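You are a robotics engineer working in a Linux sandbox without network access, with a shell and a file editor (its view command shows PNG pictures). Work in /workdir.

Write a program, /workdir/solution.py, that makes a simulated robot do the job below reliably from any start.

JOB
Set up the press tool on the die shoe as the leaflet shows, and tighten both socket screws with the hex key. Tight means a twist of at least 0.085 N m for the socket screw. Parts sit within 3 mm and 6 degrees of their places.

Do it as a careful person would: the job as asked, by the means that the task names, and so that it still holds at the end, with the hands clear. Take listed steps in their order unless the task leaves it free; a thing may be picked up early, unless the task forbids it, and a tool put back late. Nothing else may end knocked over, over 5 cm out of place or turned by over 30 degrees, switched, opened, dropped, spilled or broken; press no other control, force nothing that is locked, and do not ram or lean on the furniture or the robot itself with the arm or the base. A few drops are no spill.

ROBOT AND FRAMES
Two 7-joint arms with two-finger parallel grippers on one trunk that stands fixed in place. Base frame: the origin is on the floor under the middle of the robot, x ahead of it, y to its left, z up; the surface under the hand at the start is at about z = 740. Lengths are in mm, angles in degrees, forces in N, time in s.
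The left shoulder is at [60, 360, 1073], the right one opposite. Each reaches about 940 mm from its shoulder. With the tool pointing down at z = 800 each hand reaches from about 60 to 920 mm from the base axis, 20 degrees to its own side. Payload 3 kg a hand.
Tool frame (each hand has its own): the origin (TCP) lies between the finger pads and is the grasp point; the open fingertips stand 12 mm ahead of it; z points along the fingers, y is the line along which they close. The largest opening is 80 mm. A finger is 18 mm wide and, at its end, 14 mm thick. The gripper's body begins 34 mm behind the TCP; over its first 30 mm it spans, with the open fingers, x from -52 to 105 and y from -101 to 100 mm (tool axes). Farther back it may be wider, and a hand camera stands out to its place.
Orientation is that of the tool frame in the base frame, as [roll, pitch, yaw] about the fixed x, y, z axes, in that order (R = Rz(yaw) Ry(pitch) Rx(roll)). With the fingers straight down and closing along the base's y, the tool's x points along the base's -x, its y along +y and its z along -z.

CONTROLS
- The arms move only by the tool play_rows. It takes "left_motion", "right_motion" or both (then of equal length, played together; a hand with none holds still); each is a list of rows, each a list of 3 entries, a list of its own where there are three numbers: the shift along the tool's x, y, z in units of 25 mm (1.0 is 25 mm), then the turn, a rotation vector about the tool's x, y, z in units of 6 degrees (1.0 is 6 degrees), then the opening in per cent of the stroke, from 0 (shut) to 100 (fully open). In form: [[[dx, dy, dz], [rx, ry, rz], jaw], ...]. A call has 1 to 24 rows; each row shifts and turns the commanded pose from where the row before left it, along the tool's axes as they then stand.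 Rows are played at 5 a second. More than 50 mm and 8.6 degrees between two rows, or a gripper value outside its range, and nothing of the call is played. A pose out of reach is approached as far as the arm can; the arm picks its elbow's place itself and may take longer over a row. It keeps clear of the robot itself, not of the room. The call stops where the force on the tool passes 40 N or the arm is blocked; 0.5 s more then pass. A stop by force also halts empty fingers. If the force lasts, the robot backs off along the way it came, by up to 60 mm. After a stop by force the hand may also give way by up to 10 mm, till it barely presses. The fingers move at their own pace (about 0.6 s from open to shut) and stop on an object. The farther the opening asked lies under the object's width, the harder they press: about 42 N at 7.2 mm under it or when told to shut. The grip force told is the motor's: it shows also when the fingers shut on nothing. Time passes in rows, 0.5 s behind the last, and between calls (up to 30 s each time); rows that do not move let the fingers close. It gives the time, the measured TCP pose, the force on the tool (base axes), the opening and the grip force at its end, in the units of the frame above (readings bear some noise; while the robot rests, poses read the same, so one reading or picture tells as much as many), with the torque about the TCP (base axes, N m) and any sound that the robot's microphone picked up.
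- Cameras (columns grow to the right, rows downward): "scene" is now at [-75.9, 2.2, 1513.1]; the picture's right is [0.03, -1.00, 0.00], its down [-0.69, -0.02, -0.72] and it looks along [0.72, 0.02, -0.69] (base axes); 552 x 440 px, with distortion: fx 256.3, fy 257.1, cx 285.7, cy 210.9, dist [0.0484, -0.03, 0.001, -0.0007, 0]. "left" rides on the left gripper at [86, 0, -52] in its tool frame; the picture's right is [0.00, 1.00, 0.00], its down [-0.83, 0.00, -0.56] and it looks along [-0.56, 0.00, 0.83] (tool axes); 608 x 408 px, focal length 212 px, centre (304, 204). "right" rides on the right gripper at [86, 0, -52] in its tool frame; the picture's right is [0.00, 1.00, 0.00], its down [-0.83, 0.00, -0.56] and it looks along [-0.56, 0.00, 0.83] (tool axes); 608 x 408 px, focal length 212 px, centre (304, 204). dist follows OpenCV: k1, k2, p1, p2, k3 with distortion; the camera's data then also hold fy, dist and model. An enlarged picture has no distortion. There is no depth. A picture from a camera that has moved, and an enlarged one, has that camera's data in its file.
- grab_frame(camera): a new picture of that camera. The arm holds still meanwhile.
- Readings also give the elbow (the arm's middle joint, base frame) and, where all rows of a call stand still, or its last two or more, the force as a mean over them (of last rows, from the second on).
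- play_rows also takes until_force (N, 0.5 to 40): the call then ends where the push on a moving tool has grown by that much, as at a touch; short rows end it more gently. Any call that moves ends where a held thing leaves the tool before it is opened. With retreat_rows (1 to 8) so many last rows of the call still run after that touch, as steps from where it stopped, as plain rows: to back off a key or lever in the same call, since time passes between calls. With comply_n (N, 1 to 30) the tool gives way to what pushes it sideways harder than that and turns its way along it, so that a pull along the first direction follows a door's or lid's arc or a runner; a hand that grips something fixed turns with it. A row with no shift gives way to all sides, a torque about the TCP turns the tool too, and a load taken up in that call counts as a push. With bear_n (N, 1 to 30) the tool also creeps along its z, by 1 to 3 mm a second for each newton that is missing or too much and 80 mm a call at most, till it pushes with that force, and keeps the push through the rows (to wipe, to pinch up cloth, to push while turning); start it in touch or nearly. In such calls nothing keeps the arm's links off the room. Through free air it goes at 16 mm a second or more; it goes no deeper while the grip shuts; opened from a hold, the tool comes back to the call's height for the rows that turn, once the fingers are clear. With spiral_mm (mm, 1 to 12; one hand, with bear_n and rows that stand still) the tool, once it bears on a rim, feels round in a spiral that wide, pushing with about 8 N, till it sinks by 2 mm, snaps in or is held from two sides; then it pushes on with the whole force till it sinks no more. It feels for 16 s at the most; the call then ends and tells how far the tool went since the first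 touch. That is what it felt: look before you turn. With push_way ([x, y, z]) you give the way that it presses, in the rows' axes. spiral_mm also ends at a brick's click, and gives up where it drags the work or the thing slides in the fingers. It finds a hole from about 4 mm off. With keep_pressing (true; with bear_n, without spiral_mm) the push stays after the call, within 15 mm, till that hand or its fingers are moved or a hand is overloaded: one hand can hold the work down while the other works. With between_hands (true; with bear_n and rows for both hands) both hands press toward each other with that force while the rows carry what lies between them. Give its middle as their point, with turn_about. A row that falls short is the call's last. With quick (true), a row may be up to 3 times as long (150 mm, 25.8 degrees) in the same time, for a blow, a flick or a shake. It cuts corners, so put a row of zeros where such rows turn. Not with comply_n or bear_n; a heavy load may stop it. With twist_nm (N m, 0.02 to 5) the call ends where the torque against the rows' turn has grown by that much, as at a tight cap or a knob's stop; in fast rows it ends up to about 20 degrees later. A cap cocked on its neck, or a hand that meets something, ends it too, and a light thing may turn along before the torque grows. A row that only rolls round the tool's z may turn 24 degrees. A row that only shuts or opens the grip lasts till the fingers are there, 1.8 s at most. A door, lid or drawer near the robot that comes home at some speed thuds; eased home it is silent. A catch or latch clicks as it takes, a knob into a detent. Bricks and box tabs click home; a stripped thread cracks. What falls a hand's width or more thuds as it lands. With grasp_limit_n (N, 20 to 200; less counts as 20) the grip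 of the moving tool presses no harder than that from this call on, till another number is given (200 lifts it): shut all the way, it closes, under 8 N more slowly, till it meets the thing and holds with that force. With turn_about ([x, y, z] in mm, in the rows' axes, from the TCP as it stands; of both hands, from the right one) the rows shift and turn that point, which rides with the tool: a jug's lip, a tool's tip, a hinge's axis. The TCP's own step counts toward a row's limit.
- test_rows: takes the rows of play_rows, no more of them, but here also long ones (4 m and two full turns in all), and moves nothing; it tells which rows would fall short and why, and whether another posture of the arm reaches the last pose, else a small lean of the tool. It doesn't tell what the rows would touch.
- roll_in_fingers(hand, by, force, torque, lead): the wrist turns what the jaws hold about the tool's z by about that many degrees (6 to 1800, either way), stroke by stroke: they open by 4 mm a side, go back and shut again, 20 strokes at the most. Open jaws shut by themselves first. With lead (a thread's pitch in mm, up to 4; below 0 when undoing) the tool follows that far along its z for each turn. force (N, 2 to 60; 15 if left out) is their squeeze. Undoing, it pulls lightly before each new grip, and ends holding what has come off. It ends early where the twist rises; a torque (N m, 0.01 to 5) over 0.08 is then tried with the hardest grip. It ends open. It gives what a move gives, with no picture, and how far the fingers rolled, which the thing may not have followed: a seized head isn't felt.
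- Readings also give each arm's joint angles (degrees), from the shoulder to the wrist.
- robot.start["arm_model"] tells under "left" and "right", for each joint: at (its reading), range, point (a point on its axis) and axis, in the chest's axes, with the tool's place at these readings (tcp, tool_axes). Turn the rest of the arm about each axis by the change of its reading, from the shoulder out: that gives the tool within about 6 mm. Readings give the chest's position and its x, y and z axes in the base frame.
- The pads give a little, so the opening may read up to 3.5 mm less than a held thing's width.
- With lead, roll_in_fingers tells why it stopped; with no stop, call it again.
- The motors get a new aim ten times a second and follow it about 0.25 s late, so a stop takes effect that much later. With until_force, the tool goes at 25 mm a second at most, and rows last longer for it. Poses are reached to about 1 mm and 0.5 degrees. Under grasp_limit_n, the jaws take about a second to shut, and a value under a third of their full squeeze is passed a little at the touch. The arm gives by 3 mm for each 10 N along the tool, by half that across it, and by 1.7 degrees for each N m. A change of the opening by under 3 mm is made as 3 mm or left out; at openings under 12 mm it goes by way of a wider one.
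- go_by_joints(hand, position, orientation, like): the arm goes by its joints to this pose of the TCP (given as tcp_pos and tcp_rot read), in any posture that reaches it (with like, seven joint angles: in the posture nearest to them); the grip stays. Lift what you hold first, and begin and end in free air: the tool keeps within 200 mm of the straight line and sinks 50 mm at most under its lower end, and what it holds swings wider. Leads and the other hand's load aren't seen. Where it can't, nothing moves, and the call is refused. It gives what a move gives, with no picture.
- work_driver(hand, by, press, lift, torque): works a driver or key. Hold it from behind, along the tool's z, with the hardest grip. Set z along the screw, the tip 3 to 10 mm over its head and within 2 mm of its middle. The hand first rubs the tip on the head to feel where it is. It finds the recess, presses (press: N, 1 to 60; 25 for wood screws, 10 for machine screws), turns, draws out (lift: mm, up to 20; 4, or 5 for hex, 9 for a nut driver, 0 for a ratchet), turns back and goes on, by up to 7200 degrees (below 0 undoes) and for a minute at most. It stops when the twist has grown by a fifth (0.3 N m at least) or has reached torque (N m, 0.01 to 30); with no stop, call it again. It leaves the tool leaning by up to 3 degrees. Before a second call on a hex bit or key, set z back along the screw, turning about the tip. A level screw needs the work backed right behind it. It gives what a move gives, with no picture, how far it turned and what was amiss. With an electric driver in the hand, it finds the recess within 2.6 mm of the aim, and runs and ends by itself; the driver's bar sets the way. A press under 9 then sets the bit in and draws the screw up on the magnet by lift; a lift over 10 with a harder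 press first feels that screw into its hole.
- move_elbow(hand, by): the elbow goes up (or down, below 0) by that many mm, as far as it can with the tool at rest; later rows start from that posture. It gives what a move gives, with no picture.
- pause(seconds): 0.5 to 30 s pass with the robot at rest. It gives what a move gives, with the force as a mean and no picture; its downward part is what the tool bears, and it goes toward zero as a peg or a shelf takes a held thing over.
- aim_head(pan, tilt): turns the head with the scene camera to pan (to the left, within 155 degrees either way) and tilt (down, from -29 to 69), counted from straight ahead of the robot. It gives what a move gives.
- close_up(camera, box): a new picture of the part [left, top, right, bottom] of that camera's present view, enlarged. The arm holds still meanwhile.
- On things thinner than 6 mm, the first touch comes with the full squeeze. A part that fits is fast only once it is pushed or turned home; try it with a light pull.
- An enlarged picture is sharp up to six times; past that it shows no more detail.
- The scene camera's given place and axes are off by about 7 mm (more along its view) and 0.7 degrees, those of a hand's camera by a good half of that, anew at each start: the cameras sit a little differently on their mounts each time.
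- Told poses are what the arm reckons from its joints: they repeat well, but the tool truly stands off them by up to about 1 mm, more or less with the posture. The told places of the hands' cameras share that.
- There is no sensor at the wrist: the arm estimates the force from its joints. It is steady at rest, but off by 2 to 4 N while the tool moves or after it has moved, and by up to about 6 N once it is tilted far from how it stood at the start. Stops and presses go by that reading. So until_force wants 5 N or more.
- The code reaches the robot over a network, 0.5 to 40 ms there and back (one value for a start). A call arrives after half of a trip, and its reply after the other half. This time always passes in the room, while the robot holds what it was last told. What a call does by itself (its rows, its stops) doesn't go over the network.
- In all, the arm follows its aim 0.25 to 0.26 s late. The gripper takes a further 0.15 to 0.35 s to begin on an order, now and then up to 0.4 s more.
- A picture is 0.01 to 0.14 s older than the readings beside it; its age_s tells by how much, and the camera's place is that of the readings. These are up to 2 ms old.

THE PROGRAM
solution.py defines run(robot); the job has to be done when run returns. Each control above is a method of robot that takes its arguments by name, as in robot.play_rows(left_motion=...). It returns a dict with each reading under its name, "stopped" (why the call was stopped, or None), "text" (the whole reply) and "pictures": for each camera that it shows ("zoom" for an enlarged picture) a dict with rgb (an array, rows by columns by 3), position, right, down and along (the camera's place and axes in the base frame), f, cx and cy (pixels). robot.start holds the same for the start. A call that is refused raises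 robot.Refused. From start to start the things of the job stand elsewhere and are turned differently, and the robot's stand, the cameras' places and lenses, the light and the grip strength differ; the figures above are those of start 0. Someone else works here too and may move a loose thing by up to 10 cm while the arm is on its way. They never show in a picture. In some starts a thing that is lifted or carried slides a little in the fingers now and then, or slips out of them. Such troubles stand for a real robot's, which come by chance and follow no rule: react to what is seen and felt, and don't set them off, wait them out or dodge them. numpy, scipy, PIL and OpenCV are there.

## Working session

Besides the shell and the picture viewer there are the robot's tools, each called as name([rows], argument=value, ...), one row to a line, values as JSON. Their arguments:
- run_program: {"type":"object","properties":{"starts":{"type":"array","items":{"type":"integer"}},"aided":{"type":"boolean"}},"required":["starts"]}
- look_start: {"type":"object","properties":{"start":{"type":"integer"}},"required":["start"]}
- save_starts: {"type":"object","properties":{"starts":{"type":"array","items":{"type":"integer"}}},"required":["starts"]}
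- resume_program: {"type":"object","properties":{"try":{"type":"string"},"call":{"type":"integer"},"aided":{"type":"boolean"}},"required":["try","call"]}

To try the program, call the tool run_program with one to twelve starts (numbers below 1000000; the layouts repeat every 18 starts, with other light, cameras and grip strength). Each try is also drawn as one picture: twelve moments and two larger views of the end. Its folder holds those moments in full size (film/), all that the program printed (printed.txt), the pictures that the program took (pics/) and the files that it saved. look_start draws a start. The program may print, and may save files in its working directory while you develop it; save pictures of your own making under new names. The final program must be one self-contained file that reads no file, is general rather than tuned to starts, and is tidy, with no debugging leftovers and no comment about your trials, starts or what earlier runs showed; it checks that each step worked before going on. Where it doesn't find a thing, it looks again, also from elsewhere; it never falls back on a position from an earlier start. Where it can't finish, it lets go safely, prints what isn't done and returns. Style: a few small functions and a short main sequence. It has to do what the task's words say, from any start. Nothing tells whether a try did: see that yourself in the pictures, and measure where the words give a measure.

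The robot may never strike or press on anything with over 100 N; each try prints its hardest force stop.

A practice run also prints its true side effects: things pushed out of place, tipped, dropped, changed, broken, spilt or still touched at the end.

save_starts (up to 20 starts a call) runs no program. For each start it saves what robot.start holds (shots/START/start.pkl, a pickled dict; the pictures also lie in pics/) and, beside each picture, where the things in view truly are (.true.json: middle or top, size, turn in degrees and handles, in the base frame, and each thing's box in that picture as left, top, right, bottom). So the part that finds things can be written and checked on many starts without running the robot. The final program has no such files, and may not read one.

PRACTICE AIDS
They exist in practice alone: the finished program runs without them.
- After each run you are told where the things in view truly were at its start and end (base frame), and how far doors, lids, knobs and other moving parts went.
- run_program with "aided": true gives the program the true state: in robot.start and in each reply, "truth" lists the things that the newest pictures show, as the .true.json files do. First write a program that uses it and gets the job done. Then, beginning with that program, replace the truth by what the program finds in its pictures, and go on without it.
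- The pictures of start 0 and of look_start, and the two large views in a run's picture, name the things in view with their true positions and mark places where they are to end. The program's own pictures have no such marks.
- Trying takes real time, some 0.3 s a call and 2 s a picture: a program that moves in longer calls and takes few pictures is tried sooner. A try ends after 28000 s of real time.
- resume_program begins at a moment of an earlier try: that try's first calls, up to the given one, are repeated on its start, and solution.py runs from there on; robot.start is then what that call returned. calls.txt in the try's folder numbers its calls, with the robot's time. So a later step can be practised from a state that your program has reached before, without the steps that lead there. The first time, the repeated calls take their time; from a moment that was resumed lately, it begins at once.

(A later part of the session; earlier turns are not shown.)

```bash
cd /workdir; cat dev/p2_arm.py
```

```text
# ---- Moving

class Arm:
    """An arm with its hand camera. Moves are given for its tip: the TCP, or the foot of what it holds."""

    def __init__(self, robot, side):
        self.robot, self.side, self.sign = robot, side, 1 if side == 'left' else -1
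        self.mount, self.twist = np.array([86.4, 0., -52.]), np.eye(3)
        self.tip, self.tilt, self.held, self.load, self.shoe = np.zeros(3), 0., 0., (0., 0.), np.full(4, np.inf)
        self.read(robot.start)
        self.jaw = min(80., self.width)

    def read(self, reply):
        self.pos = np.array(reply[self.side + '_tcp_pos'], float)
        self.rot = Rotation.from_euler('xyz', reply[self.side + '_tcp_rot'], degrees=True).as_matrix()
        self.width, self.torque = reply[self.side + '_gripper_width'], reply[self.side + '_ft_torque'][2]
        self.joints = np.array(reply[self.side + '_joint angles'])
        self.yaw = self.wrap(np.degrees(np.arctan2(-self.rot[0, 1], self.rot[1, 1])))

    @property
    def point(self):
        return self.pos + self.rot @ self.tip

    def wrap(self, yaw):
        """The same yaw, as near as can be to the middle of the wrist's range."""
        return (yaw + 45 * self.sign + 180) % 360 - 180 - 45 * self.sign

    def turns_to(self, yaw):
        return abs(self.wrap(yaw) + 45 * self.sign) <= 140

    def outward(self, point):
        return np.r_[point[:2] - [60, 360 * self.sign], 0]

    def lean(self, point, below=0.):
        """How far the tool has to lean outward for a tip, so far below the TCP, to reach the point."""
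        length = 210 + below
        reach = np.sqrt(719 ** 2 - (point[2] + length - 1073) ** 2) + 85
        return np.degrees(np.clip((np.linalg.norm(self.outward(point)) - reach) / length, 0, .7))

    def site(self, x, y, z):
        """A point given from the middle of the shoe's top, as this arm has measured the shoe."""
        return self.shoe[:3] + turn([0, 0, self.shoe[3] - 90]) @ [x, y, z]

    def play(self, rows, **options):
        """Plays the rows and tells whether they ran to their end."""
        rows = [[list(np.divide(shift, 25)), list(np.divide(spin, 6)), self.jaw / .8] for shift, spin in rows]
        for i in range(0, len(rows), 24):
            reply = self.robot.play_rows(**{self.side + '_motion': rows[i:i + 24]}, **options)
            self.read(reply)
            if self.width < self.held - 3:
                self.held, self.tip = 0., np.zeros(3)
                raise Trouble('it slipped out of the fingers')
            if reply['stopped']:
                return False
        return True

    def stay(self, count, **options):
        return self.play([(0 * UP, 0 * UP)] * count, **options)

    def through(self, points, yaw, tilt=0.):
        """Rows that take the tip through the points while the hand turns evenly to the yaw, the tilt and the lean needed."""
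        first, last = self.angles(), self.angles(points[-1], yaw, tilt)
        pos, rot, rows = self.pos, self.rot, []
        for point, angles in zip(points, np.linspace(first, last, len(points) + 1)[1:]):
            aim = turn(angles[2:]) @ down(*angles[:2])
            shift = np.round(rot.T @ (point - aim @ self.tip - pos), 1)
            spin = np.round(Rotation.from_matrix(rot.T @ aim).as_rotvec(degrees=True), 1)
            pos, rot = pos + rot @ shift, rot @ turn(spin)
            rows.append((shift, spin))
        return rows

    def angles(self, goal=None, yaw=0., tilt=0.):
        """The hand's yaw, tilt and lean (a rotation vector): at a goal, or as it stands."""
        if goal is None:
            return np.r_[self.yaw, self.tilt, Rotation.from_matrix(self.rot @ down(self.yaw, self.tilt).T).as_rotvec(degrees=True)]
        out = self.outward(goal)
        return np.r_[yaw, tilt, np.cross(out, UP) / np.linalg.norm(out) * self.lean(goal, self.tip[2]) * (tilt == 0)]

    def rows(self, goal, yaw, tilt, step):
        count = max(1, np.linalg.norm(goal - self.point) / step, np.linalg.norm(self.angles(goal, yaw, tilt) - self.angles()) / 6.5)
        return self.through(np.linspace(self.point, goal, int(np.ceil(count)) + 1)[1:], yaw, tilt)

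    def move(self, goal, yaw=None, tilt=0., step=35.):
        """Goes straight to the goal through free air."""
        goal, yaw = np.array(goal, float), self.yaw if yaw is None else self.wrap(yaw)
        for _ in range(3):
            rows = self.rows(goal, yaw, tilt, step) + [(0 * UP, 0 * UP)]
            self.tilt = tilt
            if not self.play(rows) or np.linalg.norm(self.point - goal) < 1.5:
                break
        if np.linalg.norm(self.point - goal) > 10:
            raise Trouble(f'the {self.side} arm did not get to {goal.round()}')

    def lower(self, goal, force=6., step=5.):
        """Goes slowly toward the goal till it touches, and tells how far above the goal it ended."""
        self.play(self.rows(np.array(goal, float), self.yaw, self.tilt, step), until_force=force)
        return self.point[2] - goal[2]

    def unwind(self):
        """Brings the joints back to an easy posture at the same pose if the shoulder has wound up."""
        out = self.outward(self.pos)
        bearing = -self.sign * np.degrees(np.arctan2(out[1], out[0]))
        if abs(self.joints[0] - bearing) > 75 and not self.held:
            note('unwind', self.joints)
            self.rise(CLEAR + 170)
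            orientation = Rotation.from_matrix(self.rot).as_euler('xyz', degrees=True)
            like = [bearing, 20, 0, 110, 0, 60, bearing + self.sign * self.yaw]
            self.read(self.robot.go_by_joints(hand=self.side, position=list(self.pos), orientation=list(orientation), like=like))
            note('unwound', self.joints)

    def rise(self, height, step=35.):
        if self.point[2] < height - 2:
            self.move([*self.point[:2], height], tilt=self.tilt, step=step)

    def clear(self, point):
        """How high the TCP has to be here to pass over everything and to turn in front of the leaflet."""
        return np.clip(BENCH + 35 + 1.73 * (point[0] - self.shoe[0]), CLEAR, CLEAR + 120)

    def travel(self, goal, yaw, height=0.):
        """Goes up to the height, or as high as the hand has to be, then across and on to the goal."""
        height = max(height, self.clear(self.pos) - self.tip[2], self.clear(goal) - self.tip[2])
        self.rise(height)
        self.move([*goal[:2], max(height, goal[2])], yaw)
        if goal[2] < height:
            self.move(goal, yaw)

    def grip(self, opening):
        self.jaw, self.held = float(opening), 0.
        if opening:
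            self.tip = np.zeros(3)
        self.stay(2)

    def look(self, centre=None, half=20.):
        """A picture of the box round the centre, or the whole picture."""
        lens = np.array([[0., 1., 0.], [-.8266, 0., -.5628], [-.5628, 0., .8266]]).T
        camera = View(None, self.pos + self.rot @ self.mount, self.rot @ lens @ self.twist, 212., [304, 204])
        box = [0, 0, 608, 408]
        if centre is not None:
            corners = np.clip(camera.project(centre + half * (np.indices((2, 2, 2)).reshape(3, -1).T * 2 - 1)), 0, box[2:])
            box = np.r_[np.floor(corners.min(0)), np.ceil(corners.max(0))] if np.ptp(corners, axis=0).min() > 15 else box
        picture = self.robot.close_up(camera=self.side, box=[int(b) for b in box])['pictures']['zoom']
        axes = np.stack([picture['right'], picture['down'], picture['along']], 1)
        return View(picture['rgb'], camera.pos, axes @ self.twist, picture['f'], [picture['cx'], picture['cy']])

    def in_hand(self, view):
        """The view as from a hand that points straight down at the origin, as it stands now."""
        level = down() @ self.rot.T
        return [View(view.rgb, level @ (view.pos - self.pos), level @ view.axes, view.f, view.centre)]


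def calibrate(arm, shoe):
    """Measures the shoe, and how the hand camera sits on its mount, from five sides."""
    shots = []
    for x, y, z, yaw in (-20, 40, 150, 0), (0, 0, 110, -70), (10, -30, 80, 0), (-35, 0, 130, 90), (20, 0, 70, 90):
        arm.move(shoe[:3] + [x, -y * arm.sign, z], -yaw * arm.sign)
        shots.append((arm.look(shoe[:3] + [15, 0, 0], np.array([35, 72, 0])), arm.rot))

    def views(x):
        return [View(v.rgb, v.pos + rot @ x[:3], v.axes @ turn(x[3:6]), v.f, v.centre) for v, rot in shots]

    def holes(pose):
        return pose[:3] + (SHOE_HOLES * [1, 1, 0]) @ turn([0, 0, pose[3]]).T

    def misses(x):
        return np.ravel([(v.project(holes(x[6:])) - pixels) * 150 / v.f for v, pixels in zip(views(x), seen)])

    pattern = SHOE._replace(grain=1.4, edges=SHOE.edges[abs(SHOE.edges[:, :2] / [70, 50]).max(1) < 1])
    x = np.r_[np.zeros(6), shoe[:4]]
    for span in 14, 3, 1:
        seen = [v.project(holes(fit([v], pattern, np.r_[x[6:], 0], [span, span, span / 2, 1, 0])[0])) for v in views(x)]
        x = least_squares(lambda x: np.r_[misses(x), 3 * (x[8] - shoe[2])], x, loss='soft_l1', f_scale=.3).x
    if misses(x).std() > .6:
        raise Trouble(f'the {arm.side} camera could not measure the shoe')
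    arm.mount, arm.twist, arm.shoe = arm.mount + x[:3], arm.twist @ turn(x[3:6]), x[6:]
    note('cal', arm.side, x, misses(x).std())


def hand(opening):
    """Fingers, body and camera as boxes: from x, to x, half width, height of the underside over the TCP."""
    return np.array([[-9, 9, opening / 2 + 15, -12], [-11, 11, opening / 2 + 27, 10], [-25, 25, 103, 33],
                     [-52, -25, 17, 45], [70, 112, 15, 30], [25, 85, 8, 66]])


def gaps(origin, yaw, boxes, points):
    """How far each of the ground's points is beside each box, and how far under it."""
    back, front, side, under = boxes.T
    x, y, z = ((points - origin) @ down(yaw)).T[:, :, None]
    return np.maximum(np.maximum(back - x, x - front), abs(y) - side), z + under
```

```bash
cd /workdir; sed -n 1,400p dev/p3_job.py
```

```text
# ---- The job

class Thing(namedtuple('Thing', 'part pose score')):
    """A part as it was last seen."""

    @property
    def upright(self):
        return self.pose[4] == 90

    @property
    def lying(self):
        return self.part is FALLEN_KEY or self.part.shape.round and not self.upright

    @property
    def top(self):
        return self.pose[:3] + UP * (self.part.shape.width if self.lying else self.part.shape.height) / 2

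    @property
    def blocks(self):
        length, width = self.part.shape[:2]
        shank = [(*self.top + 25 * UP, 0, 22, 22)] if self.part is SHANK_PLATE else []
        return [(*self.top, self.pose[3], width if self.upright else length, width)] + shank

    @property
    def neck(self):
        """How far from its middle toward its foot a lying part is taken, so that its top stays free for the other hand."""
        return 42 if self.part is FALLEN_KEY else max(0, self.part.hold + 11 - self.part.shape.length / 2)


def headings(arm, part):
    """The yaws from which the hand looks at a part's guide. At the last one it puts the part in, clear of the leaflet."""
    turns = [45, 0] if part is PIN else [0] if part is SHANK_PLATE else [0, 90] if part.hole else [90]
    return arm.shoe[3] - 90 - arm.sign * np.array(turns)


class Cell:
    """The two arms, the loose things that they know of, and what is built so far."""

    def __init__(self, robot):
        self.left, self.right = self.arms = Arm(robot, 'left'), Arm(robot, 'right')
        self.busy, self.things, self.built, self.lost, self.mirages = self.right, [], [], None, []

    def other(self, arm):
        return self.left if arm is self.right else self.right

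    def park(self, arm):
        home = np.array([560., 480. * arm.sign, 1030.])
        if np.linalg.norm(arm.pos - home) > 20:
            arm.travel(home, -45 * arm.sign, CLEAR + 60)

    def use(self, arm):
        """Makes room for this arm."""
        self.busy = arm
        self.park(self.other(arm))
        arm.unwind()
        return arm

    def ground(self, things=(), fixed=FIXED):
        blocks = [(*self.busy.site(x, y, 0)[:2], top, self.busy.shoe[3], *size) for x, y, top, *size in fixed]
        return Ground(sum((thing.blocks for thing in [*self.built, *things] if thing.score > SURE), blocks))

    def obstacles(self):
        return self.ground(self.things, FIXED + LEAFLET)

    def find_shoe(self):
        for x, y in (540, 0), (560, -200), (560, 180), (400, 0):
            self.use(self.right).travel(np.array([x, y, 1050.]), 0)
            shoe, match = fit([self.right.look()], SHOE, [x + 100, y, SHOE_TOP, 90, 0], [200, 220, 0, 10, 0], .8)
            note('shoe', shoe, match)
            if match > SURE:
                break
        else:
            raise Failure('the die shoe is not in sight')
        for arm in self.arms:
            self.use(arm).travel(shoe[:3] + [-20, 0, 200], 0)
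            calibrate(arm, shoe)
        for y in 240, -235:
            self.survey(self.right.site(-38, y, 0))

    def remember(self, things, least):
        """Notes the things that show well enough, unless another one is there, or a plate's hole, or the leaflet."""
        for thing in sorted(things, key=lambda thing: -thing.score):
            x, y = thing.pose[:2] - self.right.shoe[:2]
            if thing.score < least or x > 115 - 25 * (y > -135) or thing.upright and thing.top[2] < self.ground(self.things).at(thing.pose) + 4:
                continue
            others = self.things + self.built + self.mirages
            if all(np.linalg.norm((t.pose - thing.pose)[:2 if thing.upright else 3]) > 9 for t in others):
                self.things.append(thing)

    def survey(self, centre, fallen=None):
        """Looks at the place from four sides and notes what stands there, and where a part of the fallen kind lies."""
        arm = self.use(self.left if centre[1] > self.right.shoe[1] + 80 else self.right)
        centre, half, views = np.r_[min(centre[0], arm.shoe[0] - 20), centre[1], BOARD + 25], np.array([180, 140, 10]), []
        arm.jaw = 80.
        for yaw in np.array([90, 0, -90, -180]) * arm.sign:
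            arm.travel(centre + turn([0, 0, yaw]) @ [-25, 0, 200], yaw)
            views.append(arm.look(centre, half))
        self.things = [thing for thing in self.things if (abs(thing.pose[:2] - centre[:2]) > half[:2] - 5).any()]
        ground, area = self.ground(), (centre[:2], half[:2])
        lifts = {part: -part.sunk for part, _, _ in PLAN[len(self.built):]} | {HANDLE: 66}
        self.remember([Thing(part, *found) for part, lift in lifts.items() for found in search(
            views, part.tints, above(part.shape, -lift), ground, area, 90 * part.shape.round, lift)], SURE)
        if fallen:
            things = [Thing(fallen, *found) for pitch in {0, 90 * fallen.shape.round}
                      for found in search(views, fallen.tints, fallen.shape, self.ground(self.things), area, pitch, 0)]
            self.remember([Thing(FALLEN_KEY, *fit_lying(views, FALLEN_KEY.shape, np.r_[thing.pose[:3], thing.pose[3] + 90, 0], [2, 2, 2, 3, 35]))
                           if fallen is HANDLE else thing for thing in things], .2)
        note('survey', centre, fallen and [(t.pose.round().tolist(), round(float(t.score), 2)) for t in self.things if t.part.name == fallen.name], len(self.things))

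    def candidates(self, part):
        """The things that may be such a part: first the known one or those where one was lost, then everywhere."""
        racks = [self.right.site(-38, y, 0) for y in ((240, 0, -235) if part in PLATES else (-235, 0, 240))]
        farther = [self.right.site(-180, y, 0) for y in (-130, 130, -390)]
        first, self.lost = self.lost, None
        for centre in [first] + racks + farther:
            if centre is not None:
                self.survey(centre, part)
            things = [thing for thing in self.things if thing.part.name == part.name]
            yield from sorted(things, key=lambda thing: -thing.score - (thing.lying and thing.score > SURE))[:1 if centre is None else 4]

    def ways(self, arm, thing):
        """The ways to close the fingers on a thing from above: TCP, yaw, the width between them, and how much it is liked."""
        part, (length, width), axis = thing.part, thing.part.shape[:2], axis_of(thing.pose)
        tcp, ground = thing.top + UP * (12 - part.hold), self.ground(self.things)
        if thing.upright:
            yield from ((tcp, yaw, width, -abs(arm.wrap(yaw) + 90 * arm.sign) / 100) for yaw in range(0, 360, 5))
        elif part is SHANK_PLATE:
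            yield from ((thing.top + 21 * UP, yaw, 20, -abs(arm.wrap(yaw)) / 100) for yaw in thing.pose[3] + np.array([90, -90]))
        elif not thing.lying:
            for yaw in thing.pose[3] + np.array([0, 180]):
                yield tcp + 5 * (part in PLATES) * down(yaw)[:, 0], yaw, width, -abs(arm.wrap(yaw) + 45 * arm.sign) / 100
        else:
            backs = [thing.neck, 70] if part is FALLEN_KEY else [thing.neck] + [-40, 40] * (part is PILLAR)
            backs += [np.sign(axis[2]) * (8 - length / 2)] if abs(axis[2]) > .25 else []
            for back, angle, side in product(backs, range(0, 360, 15), (0, -1, 1)):
                yaw, sin, cos = thing.pose[3] + angle, abs(np.sin(np.radians(angle))), abs(np.cos(np.radians(angle)))
                tcp = thing.pose[:3] - axis * back * (cos > .5) + side * max(3, 12.5 - width / 2) * down(yaw)[:, 0]
                tcp[2] = np.clip(ground.at(tcp) + 12.7, tcp[2] + 3, tcp[2] + 9)
                span = min(length * sin + width * cos, (22 * sin + width) / cos)
                if span < 66 and thing.pose[2] + abs(axis[2]) * length / 2 < tcp[2] + 30:
                    yield tcp, yaw, span, -3 * (angle > 0) - 2 * (back != thing.neck) - 2 * abs(side) - 4 * sin - 8 * sin * cos

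    def grasps(self, arm, thing):
        """The ways (TCP, yaw, opening) to take the thing, those with the most room for the hand first."""
        points, rated = self.obstacles().around(thing.pose, (150, 150), 2).reshape(-1, 3), []
        for (tcp, yaw, width, liking), spare in product(self.ways(arm, thing), (14, 8, 4)):
            if arm.turns_to(yaw):
                gap = np.maximum(*gaps(tcp, yaw, hand(width + spare), points[points[:, 2] > tcp[2] - 9])).min(initial=99)
                rated.append((min(gap, 2) * 8 + min(gap, 6) + spare / 4 + liking, tcp, yaw, width + spare))
        note('grasps', [round(r[0]) for r in sorted(rated, key=lambda grasp: -grasp[0])[:3]])
        return [grasp[1:] for grasp in sorted(rated, key=lambda grasp: -grasp[0])]

    def inspect(self, arm, thing, yaw, height):
        """Looks at the thing from two places, steeply if it lies, and returns it as it is seen now."""
        shape, views = thing.part.shape, []
        half = abs(axis_of(thing.pose)) * shape.length / 2 + shape.width / 2 + 9
        beside = -55 * np.sign(down(yaw)[0, 1] + .01)
        for offset in ((-40, 45, 0), (-40, -45, 0)) if thing.lying else ((0, beside, 0), (0, 0, 0)):
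            spot = thing.pose[:3] + down(yaw) @ offset
            arm.travel(np.r_[spot[:2], max(arm.clear(spot), height)], yaw)
            if not any(offset) and height < arm.pos[2] - 3:
                arm.lower(np.r_[spot[:2], height], 8)
            views.append(arm.look(thing.pose[:3], half))
        if not thing.upright:
            seen = [Thing(thing.part, *fit_lying(views, shape, thing.pose, [4, 4, 4, 35 if thing.part is HANDLE else 6, 7]))]
        else:
            seen = [Thing(part, *fit(views, above(part.shape, part.sunk), np.r_[thing.top - UP * part.shape.height / 2, 0, 90], [5, 5, 4, 0, 0]))
                    for part in ([PIN, SCREW] if thing.part in (PIN, SCREW) else [thing.part])]
            if min(score([view], above(shape, thing.part.sunk), seen[0].pose[None], .3)[0] for view in views) < .1:
                seen = [t._replace(score=0.) for t in seen if t.part is thing.part] + [t for t in seen if t.part is not thing.part]
        note('inspect', thing.pose, [(t.part.name, t.pose.round(1).tolist(), round(float(t.score), 2)) for t in seen])
        return max(seen, key=lambda thing: thing.score)

    def drag(self, arm, thing):
        """Draws a thing that leaves the fingers no room away from what stands beside it, with the shut fingertips."""
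        points = self.obstacles().around(thing.pose, (60, 60), 2).reshape(-1, 3)
        offsets = (thing.top - points[points[:, 2] > thing.top[2] - 1]) * [1, 1, 0]
        away = (offsets / (np.linalg.norm(offsets, axis=1, keepdims=True) + 1) ** 4).sum(0) - [1e-6, 0, 0]
        away /= np.linalg.norm(away)
        note('drag', away)
        spot = thing.top + away * max(0, 11 - thing.part.shape.width / 2)
        arm.jaw = 0.
        arm.travel(np.r_[spot[:2], arm.clear(spot)], min(thing.pose[3] + np.array([90, -90]), key=lambda yaw: abs(arm.wrap(yaw) + 45 * arm.sign)))
        arm.lower(spot + 5 * UP, 5)
        arm.play(arm.rows(arm.point + 24 * away, arm.yaw, 0, 6), bear_n=7)
        arm.rise(CLEAR + 20)

    def take(self, arm, thing, grasps):
        """Lowers the open hand round the thing, in another way if it meets something, and grips."""
        height, tried = arm.pos[2], []
        for tcp, yaw, opening in grasps:
            if len(tried) > 3 or any(np.linalg.norm(tcp - t) < 1 and opening > o - 8 for t, o in tried):
                continue
            note('grasp', arm.side, tcp, yaw, opening)
            tried.append((tcp, opening))
            arm.jaw = opening
            if abs(arm.wrap(yaw) - arm.yaw) > 12:
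                arm.rise(arm.clear(tcp))
            arm.move([*tcp[:2], arm.pos[2]], yaw)
            short = arm.lower(tcp, 8)
            note('short %.1f' % short)
            if short < (thing.part.hold - 3 if thing.part in PLATES else 3):
                break
            arm.rise(height)
        else:
            if not thing.upright:
                self.drag(arm, thing)
            raise Trouble(f'the fingers meet something beside the {thing.part.name}')
        arm.grip(0)
        length, width = thing.part.shape[:2]
        if arm.width < (2 if thing.lying else max(2, opening - 20)):
            self.mirages.append(thing)
            raise Trouble(f'the fingers did not get the {thing.part.name}')
        arm.held = min(arm.width, 4.5) if thing.lying else arm.width
        arm.load = np.maximum(width, length * (np.ones(2) if thing.lying else abs(axis_of(thing.pose) @ arm.rot)[:2])) / 2
        arm.tip = arm.rot.T @ (2 * thing.pose[:3] - thing.top - arm.pos) * [not thing.upright and thing.part is not SHANK_PLATE, 0, 1]

    def pick(self, part, takers):
        """Finds a loose part of the kind and grips it. Returns the arm and the thing as it lies."""
        for thing in self.candidates(part):
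            able = [arm for arm in self.arms if arm.lean(thing.top) < 6] or [min(self.arms, key=lambda arm: arm.lean(thing.top))]
            arm = self.use(min(able, key=lambda arm: np.linalg.norm(arm.outward(thing.top))
                               - 1000 * ((self.other(arm) if thing.lying else arm) in takers)))
            self.things = [t for t in self.things if t is not thing]
            for _, yaw, arm.jaw in self.grasps(arm, thing)[:1]:
                thing = self.inspect(arm, thing, yaw, thing.top[2] + 50)
                if thing.part.name == part.name and thing.score > SURE:
                    self.take(arm, thing, self.grasps(arm, thing))
                    return arm, thing
                self.things += [thing] * int(thing.score > SURE)
        raise Failure(f'the {part.name} is not in sight')

    def carry(self, arm, goal, yaw, sag=0.):
        """Takes what the hand holds to over the goal: low over the ground, and by the open bench in front of the shoe."""
        ground, yaw, front = self.obstacles(), arm.wrap(yaw), np.r_[min(goal[0], arm.shoe[0] - 100), goal[1:]]
        corners = np.vstack([ground.route(arm.point, front, min(arm.load) + 18, arm.shoe), goal])
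        marks = np.r_[0, np.linalg.norm(np.diff(corners[:, :2], axis=0), axis=1).cumsum()]
        count = int(max(marks[-1] / 16, np.linalg.norm(arm.angles(goal, yaw) - arm.angles()) / 6)) + 2
        path = np.stack([np.interp(np.linspace(0, marks[-1], count), marks, values) for values in corners.T], 1)
        lean = max(arm.lean(point, arm.tip[2]) for point in corners)
        boxes = np.vstack([hand(arm.width) - [arm.tip[0], arm.tip[0], 0, 2 * lean - arm.tip[2]], [-arm.load[0], *arm.load, -sag]])
        for point, heading in zip(path, np.linspace(arm.yaw, yaw, count)):
            beside, under = gaps(point, heading, boxes, ground.around(point, (150, 150), 3).reshape(-1, 3))
            point[2] += 9 - under[beside < 10].min()
        ahead = np.arange(count) - np.arange(count)[:, None]
        path[:, 2] = (path[:, 2] - np.maximum(0, np.maximum(22 * (ahead - 1), -8 * (ahead + 1)))).max(1)
        note('carry', corners[:, :2].round().tolist(), (path[:, 2] - ground.at(path)).round().astype(int).tolist())
        arm.rise(path[0, 2], 7)
        if arm.point[2] > path[0, 2] + 8:
            arm.lower(path[0], 10)
        if not arm.play(arm.through(path[1:], yaw)):
            raise Trouble('the hand met something on its way')

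    def set_down(self, arm, thing):
        """Puts what the hand holds on the free bench in front of the shoe, where both arms reach it."""
        spot = arm.site(-142, 0, BENCH - SHOE_TOP)
        yaw = 90 * round((arm.yaw - thing.pose[3]) / 90) - 90 * (thing.part is FALLEN_KEY) if thing.lying else headings(arm, thing.part)[-1]
        self.carry(arm, spot, yaw, 0 if thing.upright else abs(axis_of(thing.pose)[2]) * thing.part.shape.length / 2)
        arm.lower(spot + 8 * UP)
        arm.lower(spot - 3 * UP, 5, 2)
        note('set down', arm.point)
        self.things.append(Thing(thing.part, np.r_[arm.point + thing.top - thing.pose[:3], 90, 90 * thing.upright], 1.))
        self.lost = None if thing.upright else arm.point
        arm.grip(min(80, arm.width + 14))
        arm.rise(CLEAR + 20)

    def hand_over(self, giver, thing):
        """Turns a part that was lying upright and lets the other hand take it by its top."""
        taker, part, yaw = self.other(giver), thing.part, -90 * giver.sign
        tilt = np.degrees(np.arccos(-axis_of(thing.pose) @ giver.rot[:, 2]))
        spot = giver.site(-150, 0, 160)
        self.carry(giver, spot, yaw, 5)
        giver.tip = giver.tip - [0, 0, part.shape.width / 2]
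        giver.move(spot, yaw)
        giver.move(spot, yaw, tilt)
        taker.unwind()
        thing, heading = (Thing(HANDLE, np.r_[spot, 0, 0], 1.), 0) if part is FALLEN_KEY else (Thing(part, np.r_[spot, 0, 90], 1.), -yaw)
        taker.jaw = thing.part.shape.width + 14
        taker.travel(thing.top + [0, -80 * giver.sign, 90], heading, CLEAR + 150)
        seen = self.inspect(taker, thing, heading, thing.top[2] + 65)
        if seen.score < .2:
            raise Trouble(f'the {part.name} does not show in the {giver.side} hand')
        heading += ((seen.pose[3] + 90) % 180 - 90) * (part is FALLEN_KEY)
        thing = thing._replace(pose=np.r_[seen.top - UP * thing.part.shape.height / 2, seen.pose[3:]])
        self.take(taker, thing, [(thing.top + UP * (12 - part.hold), heading, taker.jaw)])
        giver.grip(part.shape.width + 14)
        giver.move(giver.point - 90 * giver.rot[:, 2], yaw, tilt)
        giver.move(giver.point + [0, 130 * giver.sign, 60], yaw)
        return self.use(taker)

    def fetch(self, part, takers):
        """Returns one of the takers once it holds the part the right way up."""
        for _ in range(5):
            arm, thing = self.pick(part, takers)
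            if arm in takers and (thing.upright or not thing.lying and abs(thing.pose[4]) < 5):
                return arm
            if thing.lying and axis_of(thing.pose) @ arm.rot[:, 0] < -.985 and arm.tip[0] < 2 - thing.neck and self.other(arm) in takers:
                return self.hand_over(arm, thing)
            self.set_down(arm, thing)
        raise Trouble(f'no arm got hold of the {part.name}')

    def sight(self, arm, part, mouth, touched):
        """Looks at the held part and its hole from two sides. Corrects the tip for sliding; returns where the hole is."""
        shape, shots = part.shape, []
        for heading in headings(arm, part):
            arm.move(mouth + 16 * UP, heading)
            half = [12, 12, shape.length / 2 + 18] if shape.round else [30, 80, 10]
            shots.append((arm.look(arm.point + UP * (shape.height / 2 - 10 * shape.round), np.array(half)), arm.rot))
        guess = np.r_[down() @ arm.tip + UP * shape.height / 2, 0, 90 * shape.round]
        foot = shape._replace(edges=shape.edges[shape.edges[:, 0] < 20 - shape.length / 2])
        pose, match = fit(arm.in_hand(shots[-1][0]), *((foot, guess, [7 * touched, 1, 0, 0, 0]) if shape.round else (shape, guess, [9, 1, 4, 1, 9])))
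        note('in hand', down() @ (pose[:3] - UP * shape.height / 2), arm.tip, pose[3:], '%.2f' % match)
        if match > (SURE if shape.round else .42) and part is not SHANK_PLATE:
            arm.tip = down() @ (pose[:3] - UP * shape.height / 2) * [1, 0, 1]
        if not part.hole:
            return mouth
        views = [View(v.rgb, v.pos - np.clip(pose[1], -.6, .6) * rot[:, 1], v.axes, v.f, v.centre) for v, rot in shots]
        hole, match = fit(views, ring(part.hole), np.r_[mouth, 0, 0], [2, 2, 1.5, 0, 0])
        note('hole', hole[:3] - mouth, '%.2f' % match)
        return hole[:3] if match > .4 and np.linalg.norm(hole[:3] - mouth) < 4 else mouth

    def feel(self, arm, part, aim, taps):
        """Taps round the aim, and tells whether the foot of the held part has sunk into its guide."""
        for tap in taps * (1 if part.hole else 2):
            for height, force in (9, 10), (3, 8), (-9, 5):
                arm.lower(aim + arm.rot @ [*tap, 0] + height * UP, force, 3)
            if part in BUTTONS:
                arm.stay(6, bear_n=13, comply_n=2)
            note('tap', tap, arm.point - aim)
            if arm.point[2] < aim[2] - (3 if part in BUTTONS else 5):
                return True
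        return False

    def insert(self, arm, part, x, y):
        """Puts the held part into its hole or over the pillars, and lets go."""
        mouth, end = arm.site(x, y, part.mouth), arm.site(x, y, part.foot + (8 if part is SPRING else -1))[2]
        self.carry(arm, mouth, headings(arm, part)[0])
        for attempt in range(3):
            aim = self.sight(arm, part, mouth, attempt > 0)
            if self.feel(arm, part, aim, TAPS if attempt else TAPS[:1]):
                break
            arm.tip = arm.tip + UP * (arm.point[2] - aim[2])
            arm.rise(mouth[2] + 16, 8)
        else:
            raise Trouble(f'the {part.name} does not go in')
        if arm.lower([*arm.point[:2], end], step=4) > 2 and part is not SPRING:
            arm.stay(8, bear_n=17 if part.foot < 0 else 6, comply_n=2)
        note('end', arm.point - aim, '%.1f' % (arm.point[2] - end))
        arm.grip(arm.width + 12)
        arm.rise(CLEAR + 20)

    def placed(self, arm, part, x, y):
        """The part as it is seen in its guide, or None."""
        shape, views, way = part.shape, [], part.mouth - part.foot
        guess = np.r_[arm.site(x, y, part.foot + shape.height / 2 + way / 2), arm.shoe[3], 90 * shape.round]
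        top, hidden = Thing(part, guess, 0).top, way if part.hole else 0
        shown = shape.height - hidden
        arm.jaw = 60.
        for aside in -35, 35:
            arm.travel(np.r_[top[:2] + [-50, aside], max(CLEAR, top[2] + 60)], 0)
            views.append(arm.look(top - UP * shown / 2, np.r_[(16, 16) if shape.round else (30, 78), (shown + way) / 2 + 6]))
        spans = [2, 2, way / 2 + 3] + ([0, 0] if shape.round else [1, 6])
        thing = Thing(part, *fit(views, above(shape, hidden) if shape.round else shape, guess, spans))
        note('placed', thing.pose - guess + [0, 0, way / 2, 0, 0], '%.2f' % thing.score)
        there = thing.score > SURE and np.linalg.norm(thing.pose[:2] - guess[:2]) < 3 and thing.pose[2] > guess[2] - way / 2 - 3
        return thing._replace(score=1.) if there else None

    def press(self, arm, thing):
        """Pushes the part home with the shut fingertips."""
        arm.jaw = 0.
        arm.travel(np.r_[thing.top[:2], max(CLEAR, thing.top[2] + 45)], headings(arm, thing.part)[-1])
        arm.lower(thing.top + 6 * UP, step=4)
        for force in (12, 22, 30) if thing.part in BUTTONS else (10,):
            arm.stay(7, bear_n=force, comply_n=2)
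        note('press', arm.pos - thing.top - 12.3 * UP)
        arm.stay(3, bear_n=1)
        arm.rise(CLEAR + 20)

    def seated(self, arm, part, x, y):
        """The part once it sits at its place, or None if it isn't there. One that stands proud is pushed home."""
        for allowed in 1.5, 1.5, 2.5:
            thing = self.placed(self.use(arm), part, x, y)
            if thing is None:
                return None
            slant = 0 if thing.upright else 40 * abs(axis_of(thing.pose)[2]) - .5
            if thing.top[2] + slant < arm.site(x, y, part.foot + part.shape.height + allowed)[2]:
                return thing
            self.press(arm, thing)
        raise Failure(f'the {part.name} does not go home')

    def let_go(self):
        """Puts down whatever the hands hold and lifts them clear. Notes where to look for it."""
        self.lost = self.busy.pos
        for arm in self.other(self.busy), self.busy:
            with suppress(Trouble):
                if arm.held:
                    arm.travel(arm.site(-135, 40 * arm.sign, CLEAR - SHOE_TOP), arm.yaw)
                    arm.lower(np.r_[arm.point[:2], BENCH - 3], 5)
```

```bash
cd /workdir; sed -n 400,530p dev/p3_job.py; cat dev/ed.py dev/mk.sh dev/wrap.py
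```

```text
                    arm.lower(np.r_[arm.point[:2], BENCH - 3], 5)
                    self.lost = arm.point
            with suppress(Trouble):
                if arm.jaw == 0:
                    arm.grip(min(80, arm.width + 12))
                arm.rise(CLEAR + 20)

    @contextmanager
    def attempt(self, part):
        """Lets go safely if what is tried with the part goes wrong."""
        try:
            yield
        except Trouble as trouble:
            print(f'{part.name}: {trouble}; looking again')
            self.let_go()

    def install(self, part, x, y):
        leans = [arm.lean(arm.site(x, y, part.mouth), part.shape.height) for arm in self.arms]
        takers = [arm for arm, lean in zip(self.arms, leans) if lean <= max(min(leans), 8 if part is SCREW else 2.5)]
        self.mirages, near = [], False
        for _ in range(9):
            with self.attempt(part):
                try:
                    self.insert(self.fetch(part, takers), part, x, y)
                    self.lost = self.busy.pos
                finally:
                    near |= np.linalg.norm((self.busy.pos - self.busy.site(x, y, 0))[:2]) < 30
            with self.attempt(part):
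                thing = near and self.seated(self.busy if self.busy in takers else takers[0], part, x, y)
                if thing:
                    self.things = [t for t in self.things if np.linalg.norm(t.top - thing.top) > 10]
                    self.built, self.lost = self.built + [thing], None
                    return
        raise Failure(f'the {part.name} could not be fitted')

    def find_tip(self, arm):
        """Measures where the key's tip hangs; it can swing and slide between the pads. Returns the picture."""
        view = arm.look(arm.pos + arm.rot @ [0, 0, 52], np.array([30, 30, 58]))
        pose, match = fit(arm.in_hand(view), KEY_TIP, np.r_[down() @ arm.tip, 0, 90], [6, 2, 5, 0, 0])
        note('tip', down() @ pose[:3], '%.2f' % match)
        if match > .5:
            arm.tip = down() @ pose[:3]
        return view

    def draw_out(self, arm, height):
        """Lifts the key out of a socket. It binds while it is twisted, so it is eased back into its play first."""
        for spin in -5, -3, 7, -10:
            arm.play([(-UP / 2, spin / 2 * UP)] * 2 + [(0 * UP, 0 * UP)])
            if arm.play(arm.rows(np.r_[arm.point[:2], height], arm.yaw, 0, 4), until_force=9):
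                return
            note('binds', arm.point, arm.torque)
        raise Trouble('the key sticks in the screw')

    def stroke(self, arm, head):
        """Sets the key into the screw head and turns it by up to four flats. Returns the head's place and whether it resisted."""
        out = arm.outward(head)
        start = np.degrees(np.arctan2(out[1], out[0])) + 170
        if abs(arm.point[:2] - arm.shoe[:2]).max() > 60:
            self.carry(arm, head, start)
        arm.travel(head + 17 * UP, start, head[2] + 17 if np.linalg.norm(arm.point[:2] - head[:2]) < 9 else SHOE_TOP + 105)
        pose, match = fit([self.find_tip(arm)], above(SCREW.shape, 24.5), np.r_[head - 15 * UP, 0, 90], [2, 2, 0, 0, 0])
        note('head', pose[:2] - head[:2], '%.2f' % match)
        head = pose[:3] + 15 * UP if match > SURE else head
        arm.move(head + 6 * UP)
        arm.lower(head - 10 * UP, 5, 3)
        z0 = arm.point[2]
        if abs(arm.tip[0]) > 1:
            arm.play(arm.rows(arm.point, arm.yaw - 61, 0, 9), bear_n=5, twist_nm=.3)
            arm.tip[0] = 0
            arm.play(arm.rows(np.r_[head[:2], arm.point[2]], arm.yaw, 0, 1))
        resisted = not arm.play([(0 * UP, 12.3 * UP)] * round((arm.yaw - start + 246) / 12.3), bear_n=5, twist_nm=.3)
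        note('stroke', '%.1f: %.1f>%.1f' % (head[2] - SHOE_TOP - SOCKET, z0 - SHOE_TOP, arm.point[2] - SHOE_TOP), arm.point[:2] - head[:2], resisted, '%.0f' % (start - arm.yaw), arm.torque, arm.width)
        depth = head[2] - arm.point[2]
        self.draw_out(arm, head[2] + 19)
        return head - UP * max(0, depth - SOCKET), resisted and depth > SOCKET - 2

    def put_back(self, arm, home, yaw):
        """Stands the key in its holder again."""
        self.carry(arm, home, yaw)
        arm.move(home + 16 * UP)
        hole, match = fit([self.find_tip(arm)], ring(HANDLE.hole), np.r_[home, 0, 0], [2.5, 2.5, 0, 0, 0])
        note('holder', hole[:3] - home, match)
        if not self.feel(arm, HANDLE, hole[:3] if match > SURE else home, TAPS):
            raise Trouble('it does not go into its holder')
        note('key back', arm.lower([*arm.point[:2], home[2] - 22], step=4))
        arm.grip(34)
        arm.rise(CLEAR + 60)

    def tighten(self):
        """Runs both screws down by turns, so that the shank plate stays level, and puts the key back."""
        arm, key = self.right, next(self.candidates(HANDLE), None)
        if key is None:
            raise Failure('the hex key is not in sight')
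        heads, stops, i = [thing.top for thing in self.built if thing.part is SCREW], [0, 0], 1
        for _ in range(60):
            try:
                if not arm.held:
                    self.fetch(HANDLE, [arm]).tip[2] += 87
                if min(stops) >= 2:
                    return self.put_back(arm, np.r_[key.pose[:2], BOARD], (key.pose[3] + 45) % 180 - 45)
                heads[i], resisted = self.stroke(arm, heads[i])
                stops[i] = (stops[i] + 1) * resisted
                if stops[1 - i] <= stops[i] and (resisted or heads[i][2] < heads[1 - i][2] - 1.2):
                    i = 1 - i
            except Trouble as trouble:
                print(f'hex key: {trouble}; trying again')
                if not arm.held:
                    self.let_go()
        raise Failure('the screws did not get tight' if min(stops) < 2 else 'the hex key is not back in its holder')


def run(robot):
    cell = Cell(robot)
    try:
        cell.find_shoe()
        for step in PLAN:
            cell.install(*step)
        cell.tighten()
        if not cell.seated(cell.right, SHANK_PLATE, 0, 0):
            raise Failure('the shank plate no longer shows at its place')
        print('The press tool is set up and both screws are tight.')
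    except (Failure, Trouble, robot.Refused) as trouble:
        print(f'Not finished, {trouble}. Not fitted: {[part.name for part, _, _ in PLAN[len(cell.built):]]}; screws not tight.')
        cell.let_go()
    for arm in cell.arms:
        with suppress(Trouble):
            cell.park(arm)
def sub(path, a, b):
    s = open(path).read(); assert s.count(a) == 1, (path, a[:60], s.count(a)); open(path, 'w').write(s.replace(a, b))
def between(path, a, b, new):
    s = open(path).read(); i = s.index(a); j = s.index(b, i); open(path, 'w').write(s[:i] + new + s[j:])
P1, P2, P3 = 'dev/p1_eye.py', 'dev/p2_arm.py', 'dev/p3_job.py'
#!/bin/bash
# mk.sh [test snippet]: builds the logging version
cd /workdir; cat dev/p1_eye.py dev/p2_arm.py dev/p3_job.py dev/wrap.py $1 > solution.py; python3 -c "import solution"


# ==== dev wrapper
import pickle, contextlib, sys, time, traceback
np.set_printoptions(precision=2, suppress=True, linewidth=200)
G = dict(wall={}, t0=time.time(), calls=0, t=0, views=[], states={}, truth=[], last=None)
def note(*a): print('  ', G['calls'], *a, flush=True)
class Spy:
    def __init__(s, r): s.r = r; s.start = r.start; s.Refused = r.Refused
    def __getattr__(s, k):
        def f(**kw):
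            t0 = time.time(); rep = getattr(s.r, k)(**kw); G['wall'][k] = G['wall'].get(k, 0) + time.time() - t0; G['calls'] += 1; G['t'] = rep.get('t', G['t']); G['last'] = rep
            if k == 'close_up': G['truth'] = rep.get('truth', [])
            if rep.get('stopped') and not {'until_force', 'twist_nm'} & set(kw) or 'spiral_mm' in kw: note('STOP', str(rep['stopped'])[:150], rep['text'].split('head pan')[1].split('\n', 1)[1:] if 'spiral_mm' in kw else '')
            for side in 'left', 'right':
                q = rep.get(side + '_joint angles')
                if q and int(q[0] / 45) != G.get(side, 0): G[side] = int(q[0] / 45); note('q', side, q, rep[side + '_tcp_pos'])
            if 'out of reach' in rep.get('text', ''): note('SHORT', rep['text'].split('out of reach')[1][:150].split('\n')[0])
            return rep
        return f
_look = Arm.look
def look(s, *a):
    v = _look(s, *a); tag = sys._getframe(1).f_code.co_name
    G['views'].append(dict(rgb=cv2.imencode('.jpg', v.rgb, [1, 97, cv2.IMWRITE_JPEG_SAMPLING_FACTOR, cv2.IMWRITE_JPEG_SAMPLING_FACTOR_444])[1], pos=v.pos, axes=v.axes, f=v.f, centre=v.centre,
        tag='%d %s' % (G['calls'], tag), tp=s.pos, tR=s.rot, truth=G['truth'], tip=s.tip, side=s.side))
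    if s.held and G['truth']:
        t = min(G['truth'], key=lambda t: np.linalg.norm(t['centre'] - s.pos)); note('TRUE in hand', t['name'], (s.rot.T @ (t['centre'] - s.pos)).round(1), t['tilt'], 'w', s.width)
    return v
Arm.look = look
ALL = {p.name: p for p in list(globals().values())[::-1] if isinstance(p, Part)}
def snap(c):
    G['states'][G['calls']] = dict(arms=[{k: v for k, v in a.__dict__.items() if k != 'robot'} for a in c.arms],
        things=[(t.part.name, t.pose, t.score) for t in c.things], built=[(t.part.name, t.pose, t.score) for t in c.built])
def restore(robot, run, call):
    st = pickle.load(open('/workdir/runs/%s/log.pkl' % run, 'rb'))[-1]['states'][call]; c = Cell(robot); G['calls'] = call; G['last'] = robot.start
    for a, d in zip(c.arms, st['arms']): a.__dict__.update(d)
    c.things, c.built = ([Thing(ALL[n], p, s) for n, p, s in st[k]] for k in ('things', 'built'))
    return c
def step(f):
    def g(c, *a):
        snap(c); print('==', G['calls'], 't', G['t'], a and (a[0].name, *a[1:]), flush=True); return f(c, *a)
    return g
Cell.install, Cell.tighten = step(Cell.install), step(Cell.tighten)
job = run
def run(robot):
    with open('log.txt', 'w') as f, contextlib.redirect_stdout(f):
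        try: job(Spy(robot))
        except Exception: traceback.print_exc(file=f)
        finally: print('END', G['calls'], G['t'], {k: int(v) for k, v in G['wall'].items()}, int(time.time() - G['t0'])); pickle.dump(G['views'] + [dict(states=G['states'])], open('log.pkl', 'wb'))
    print(''.join(l for l in open('log.txt') if l[0] not in ' =')[:1500], end='')
```

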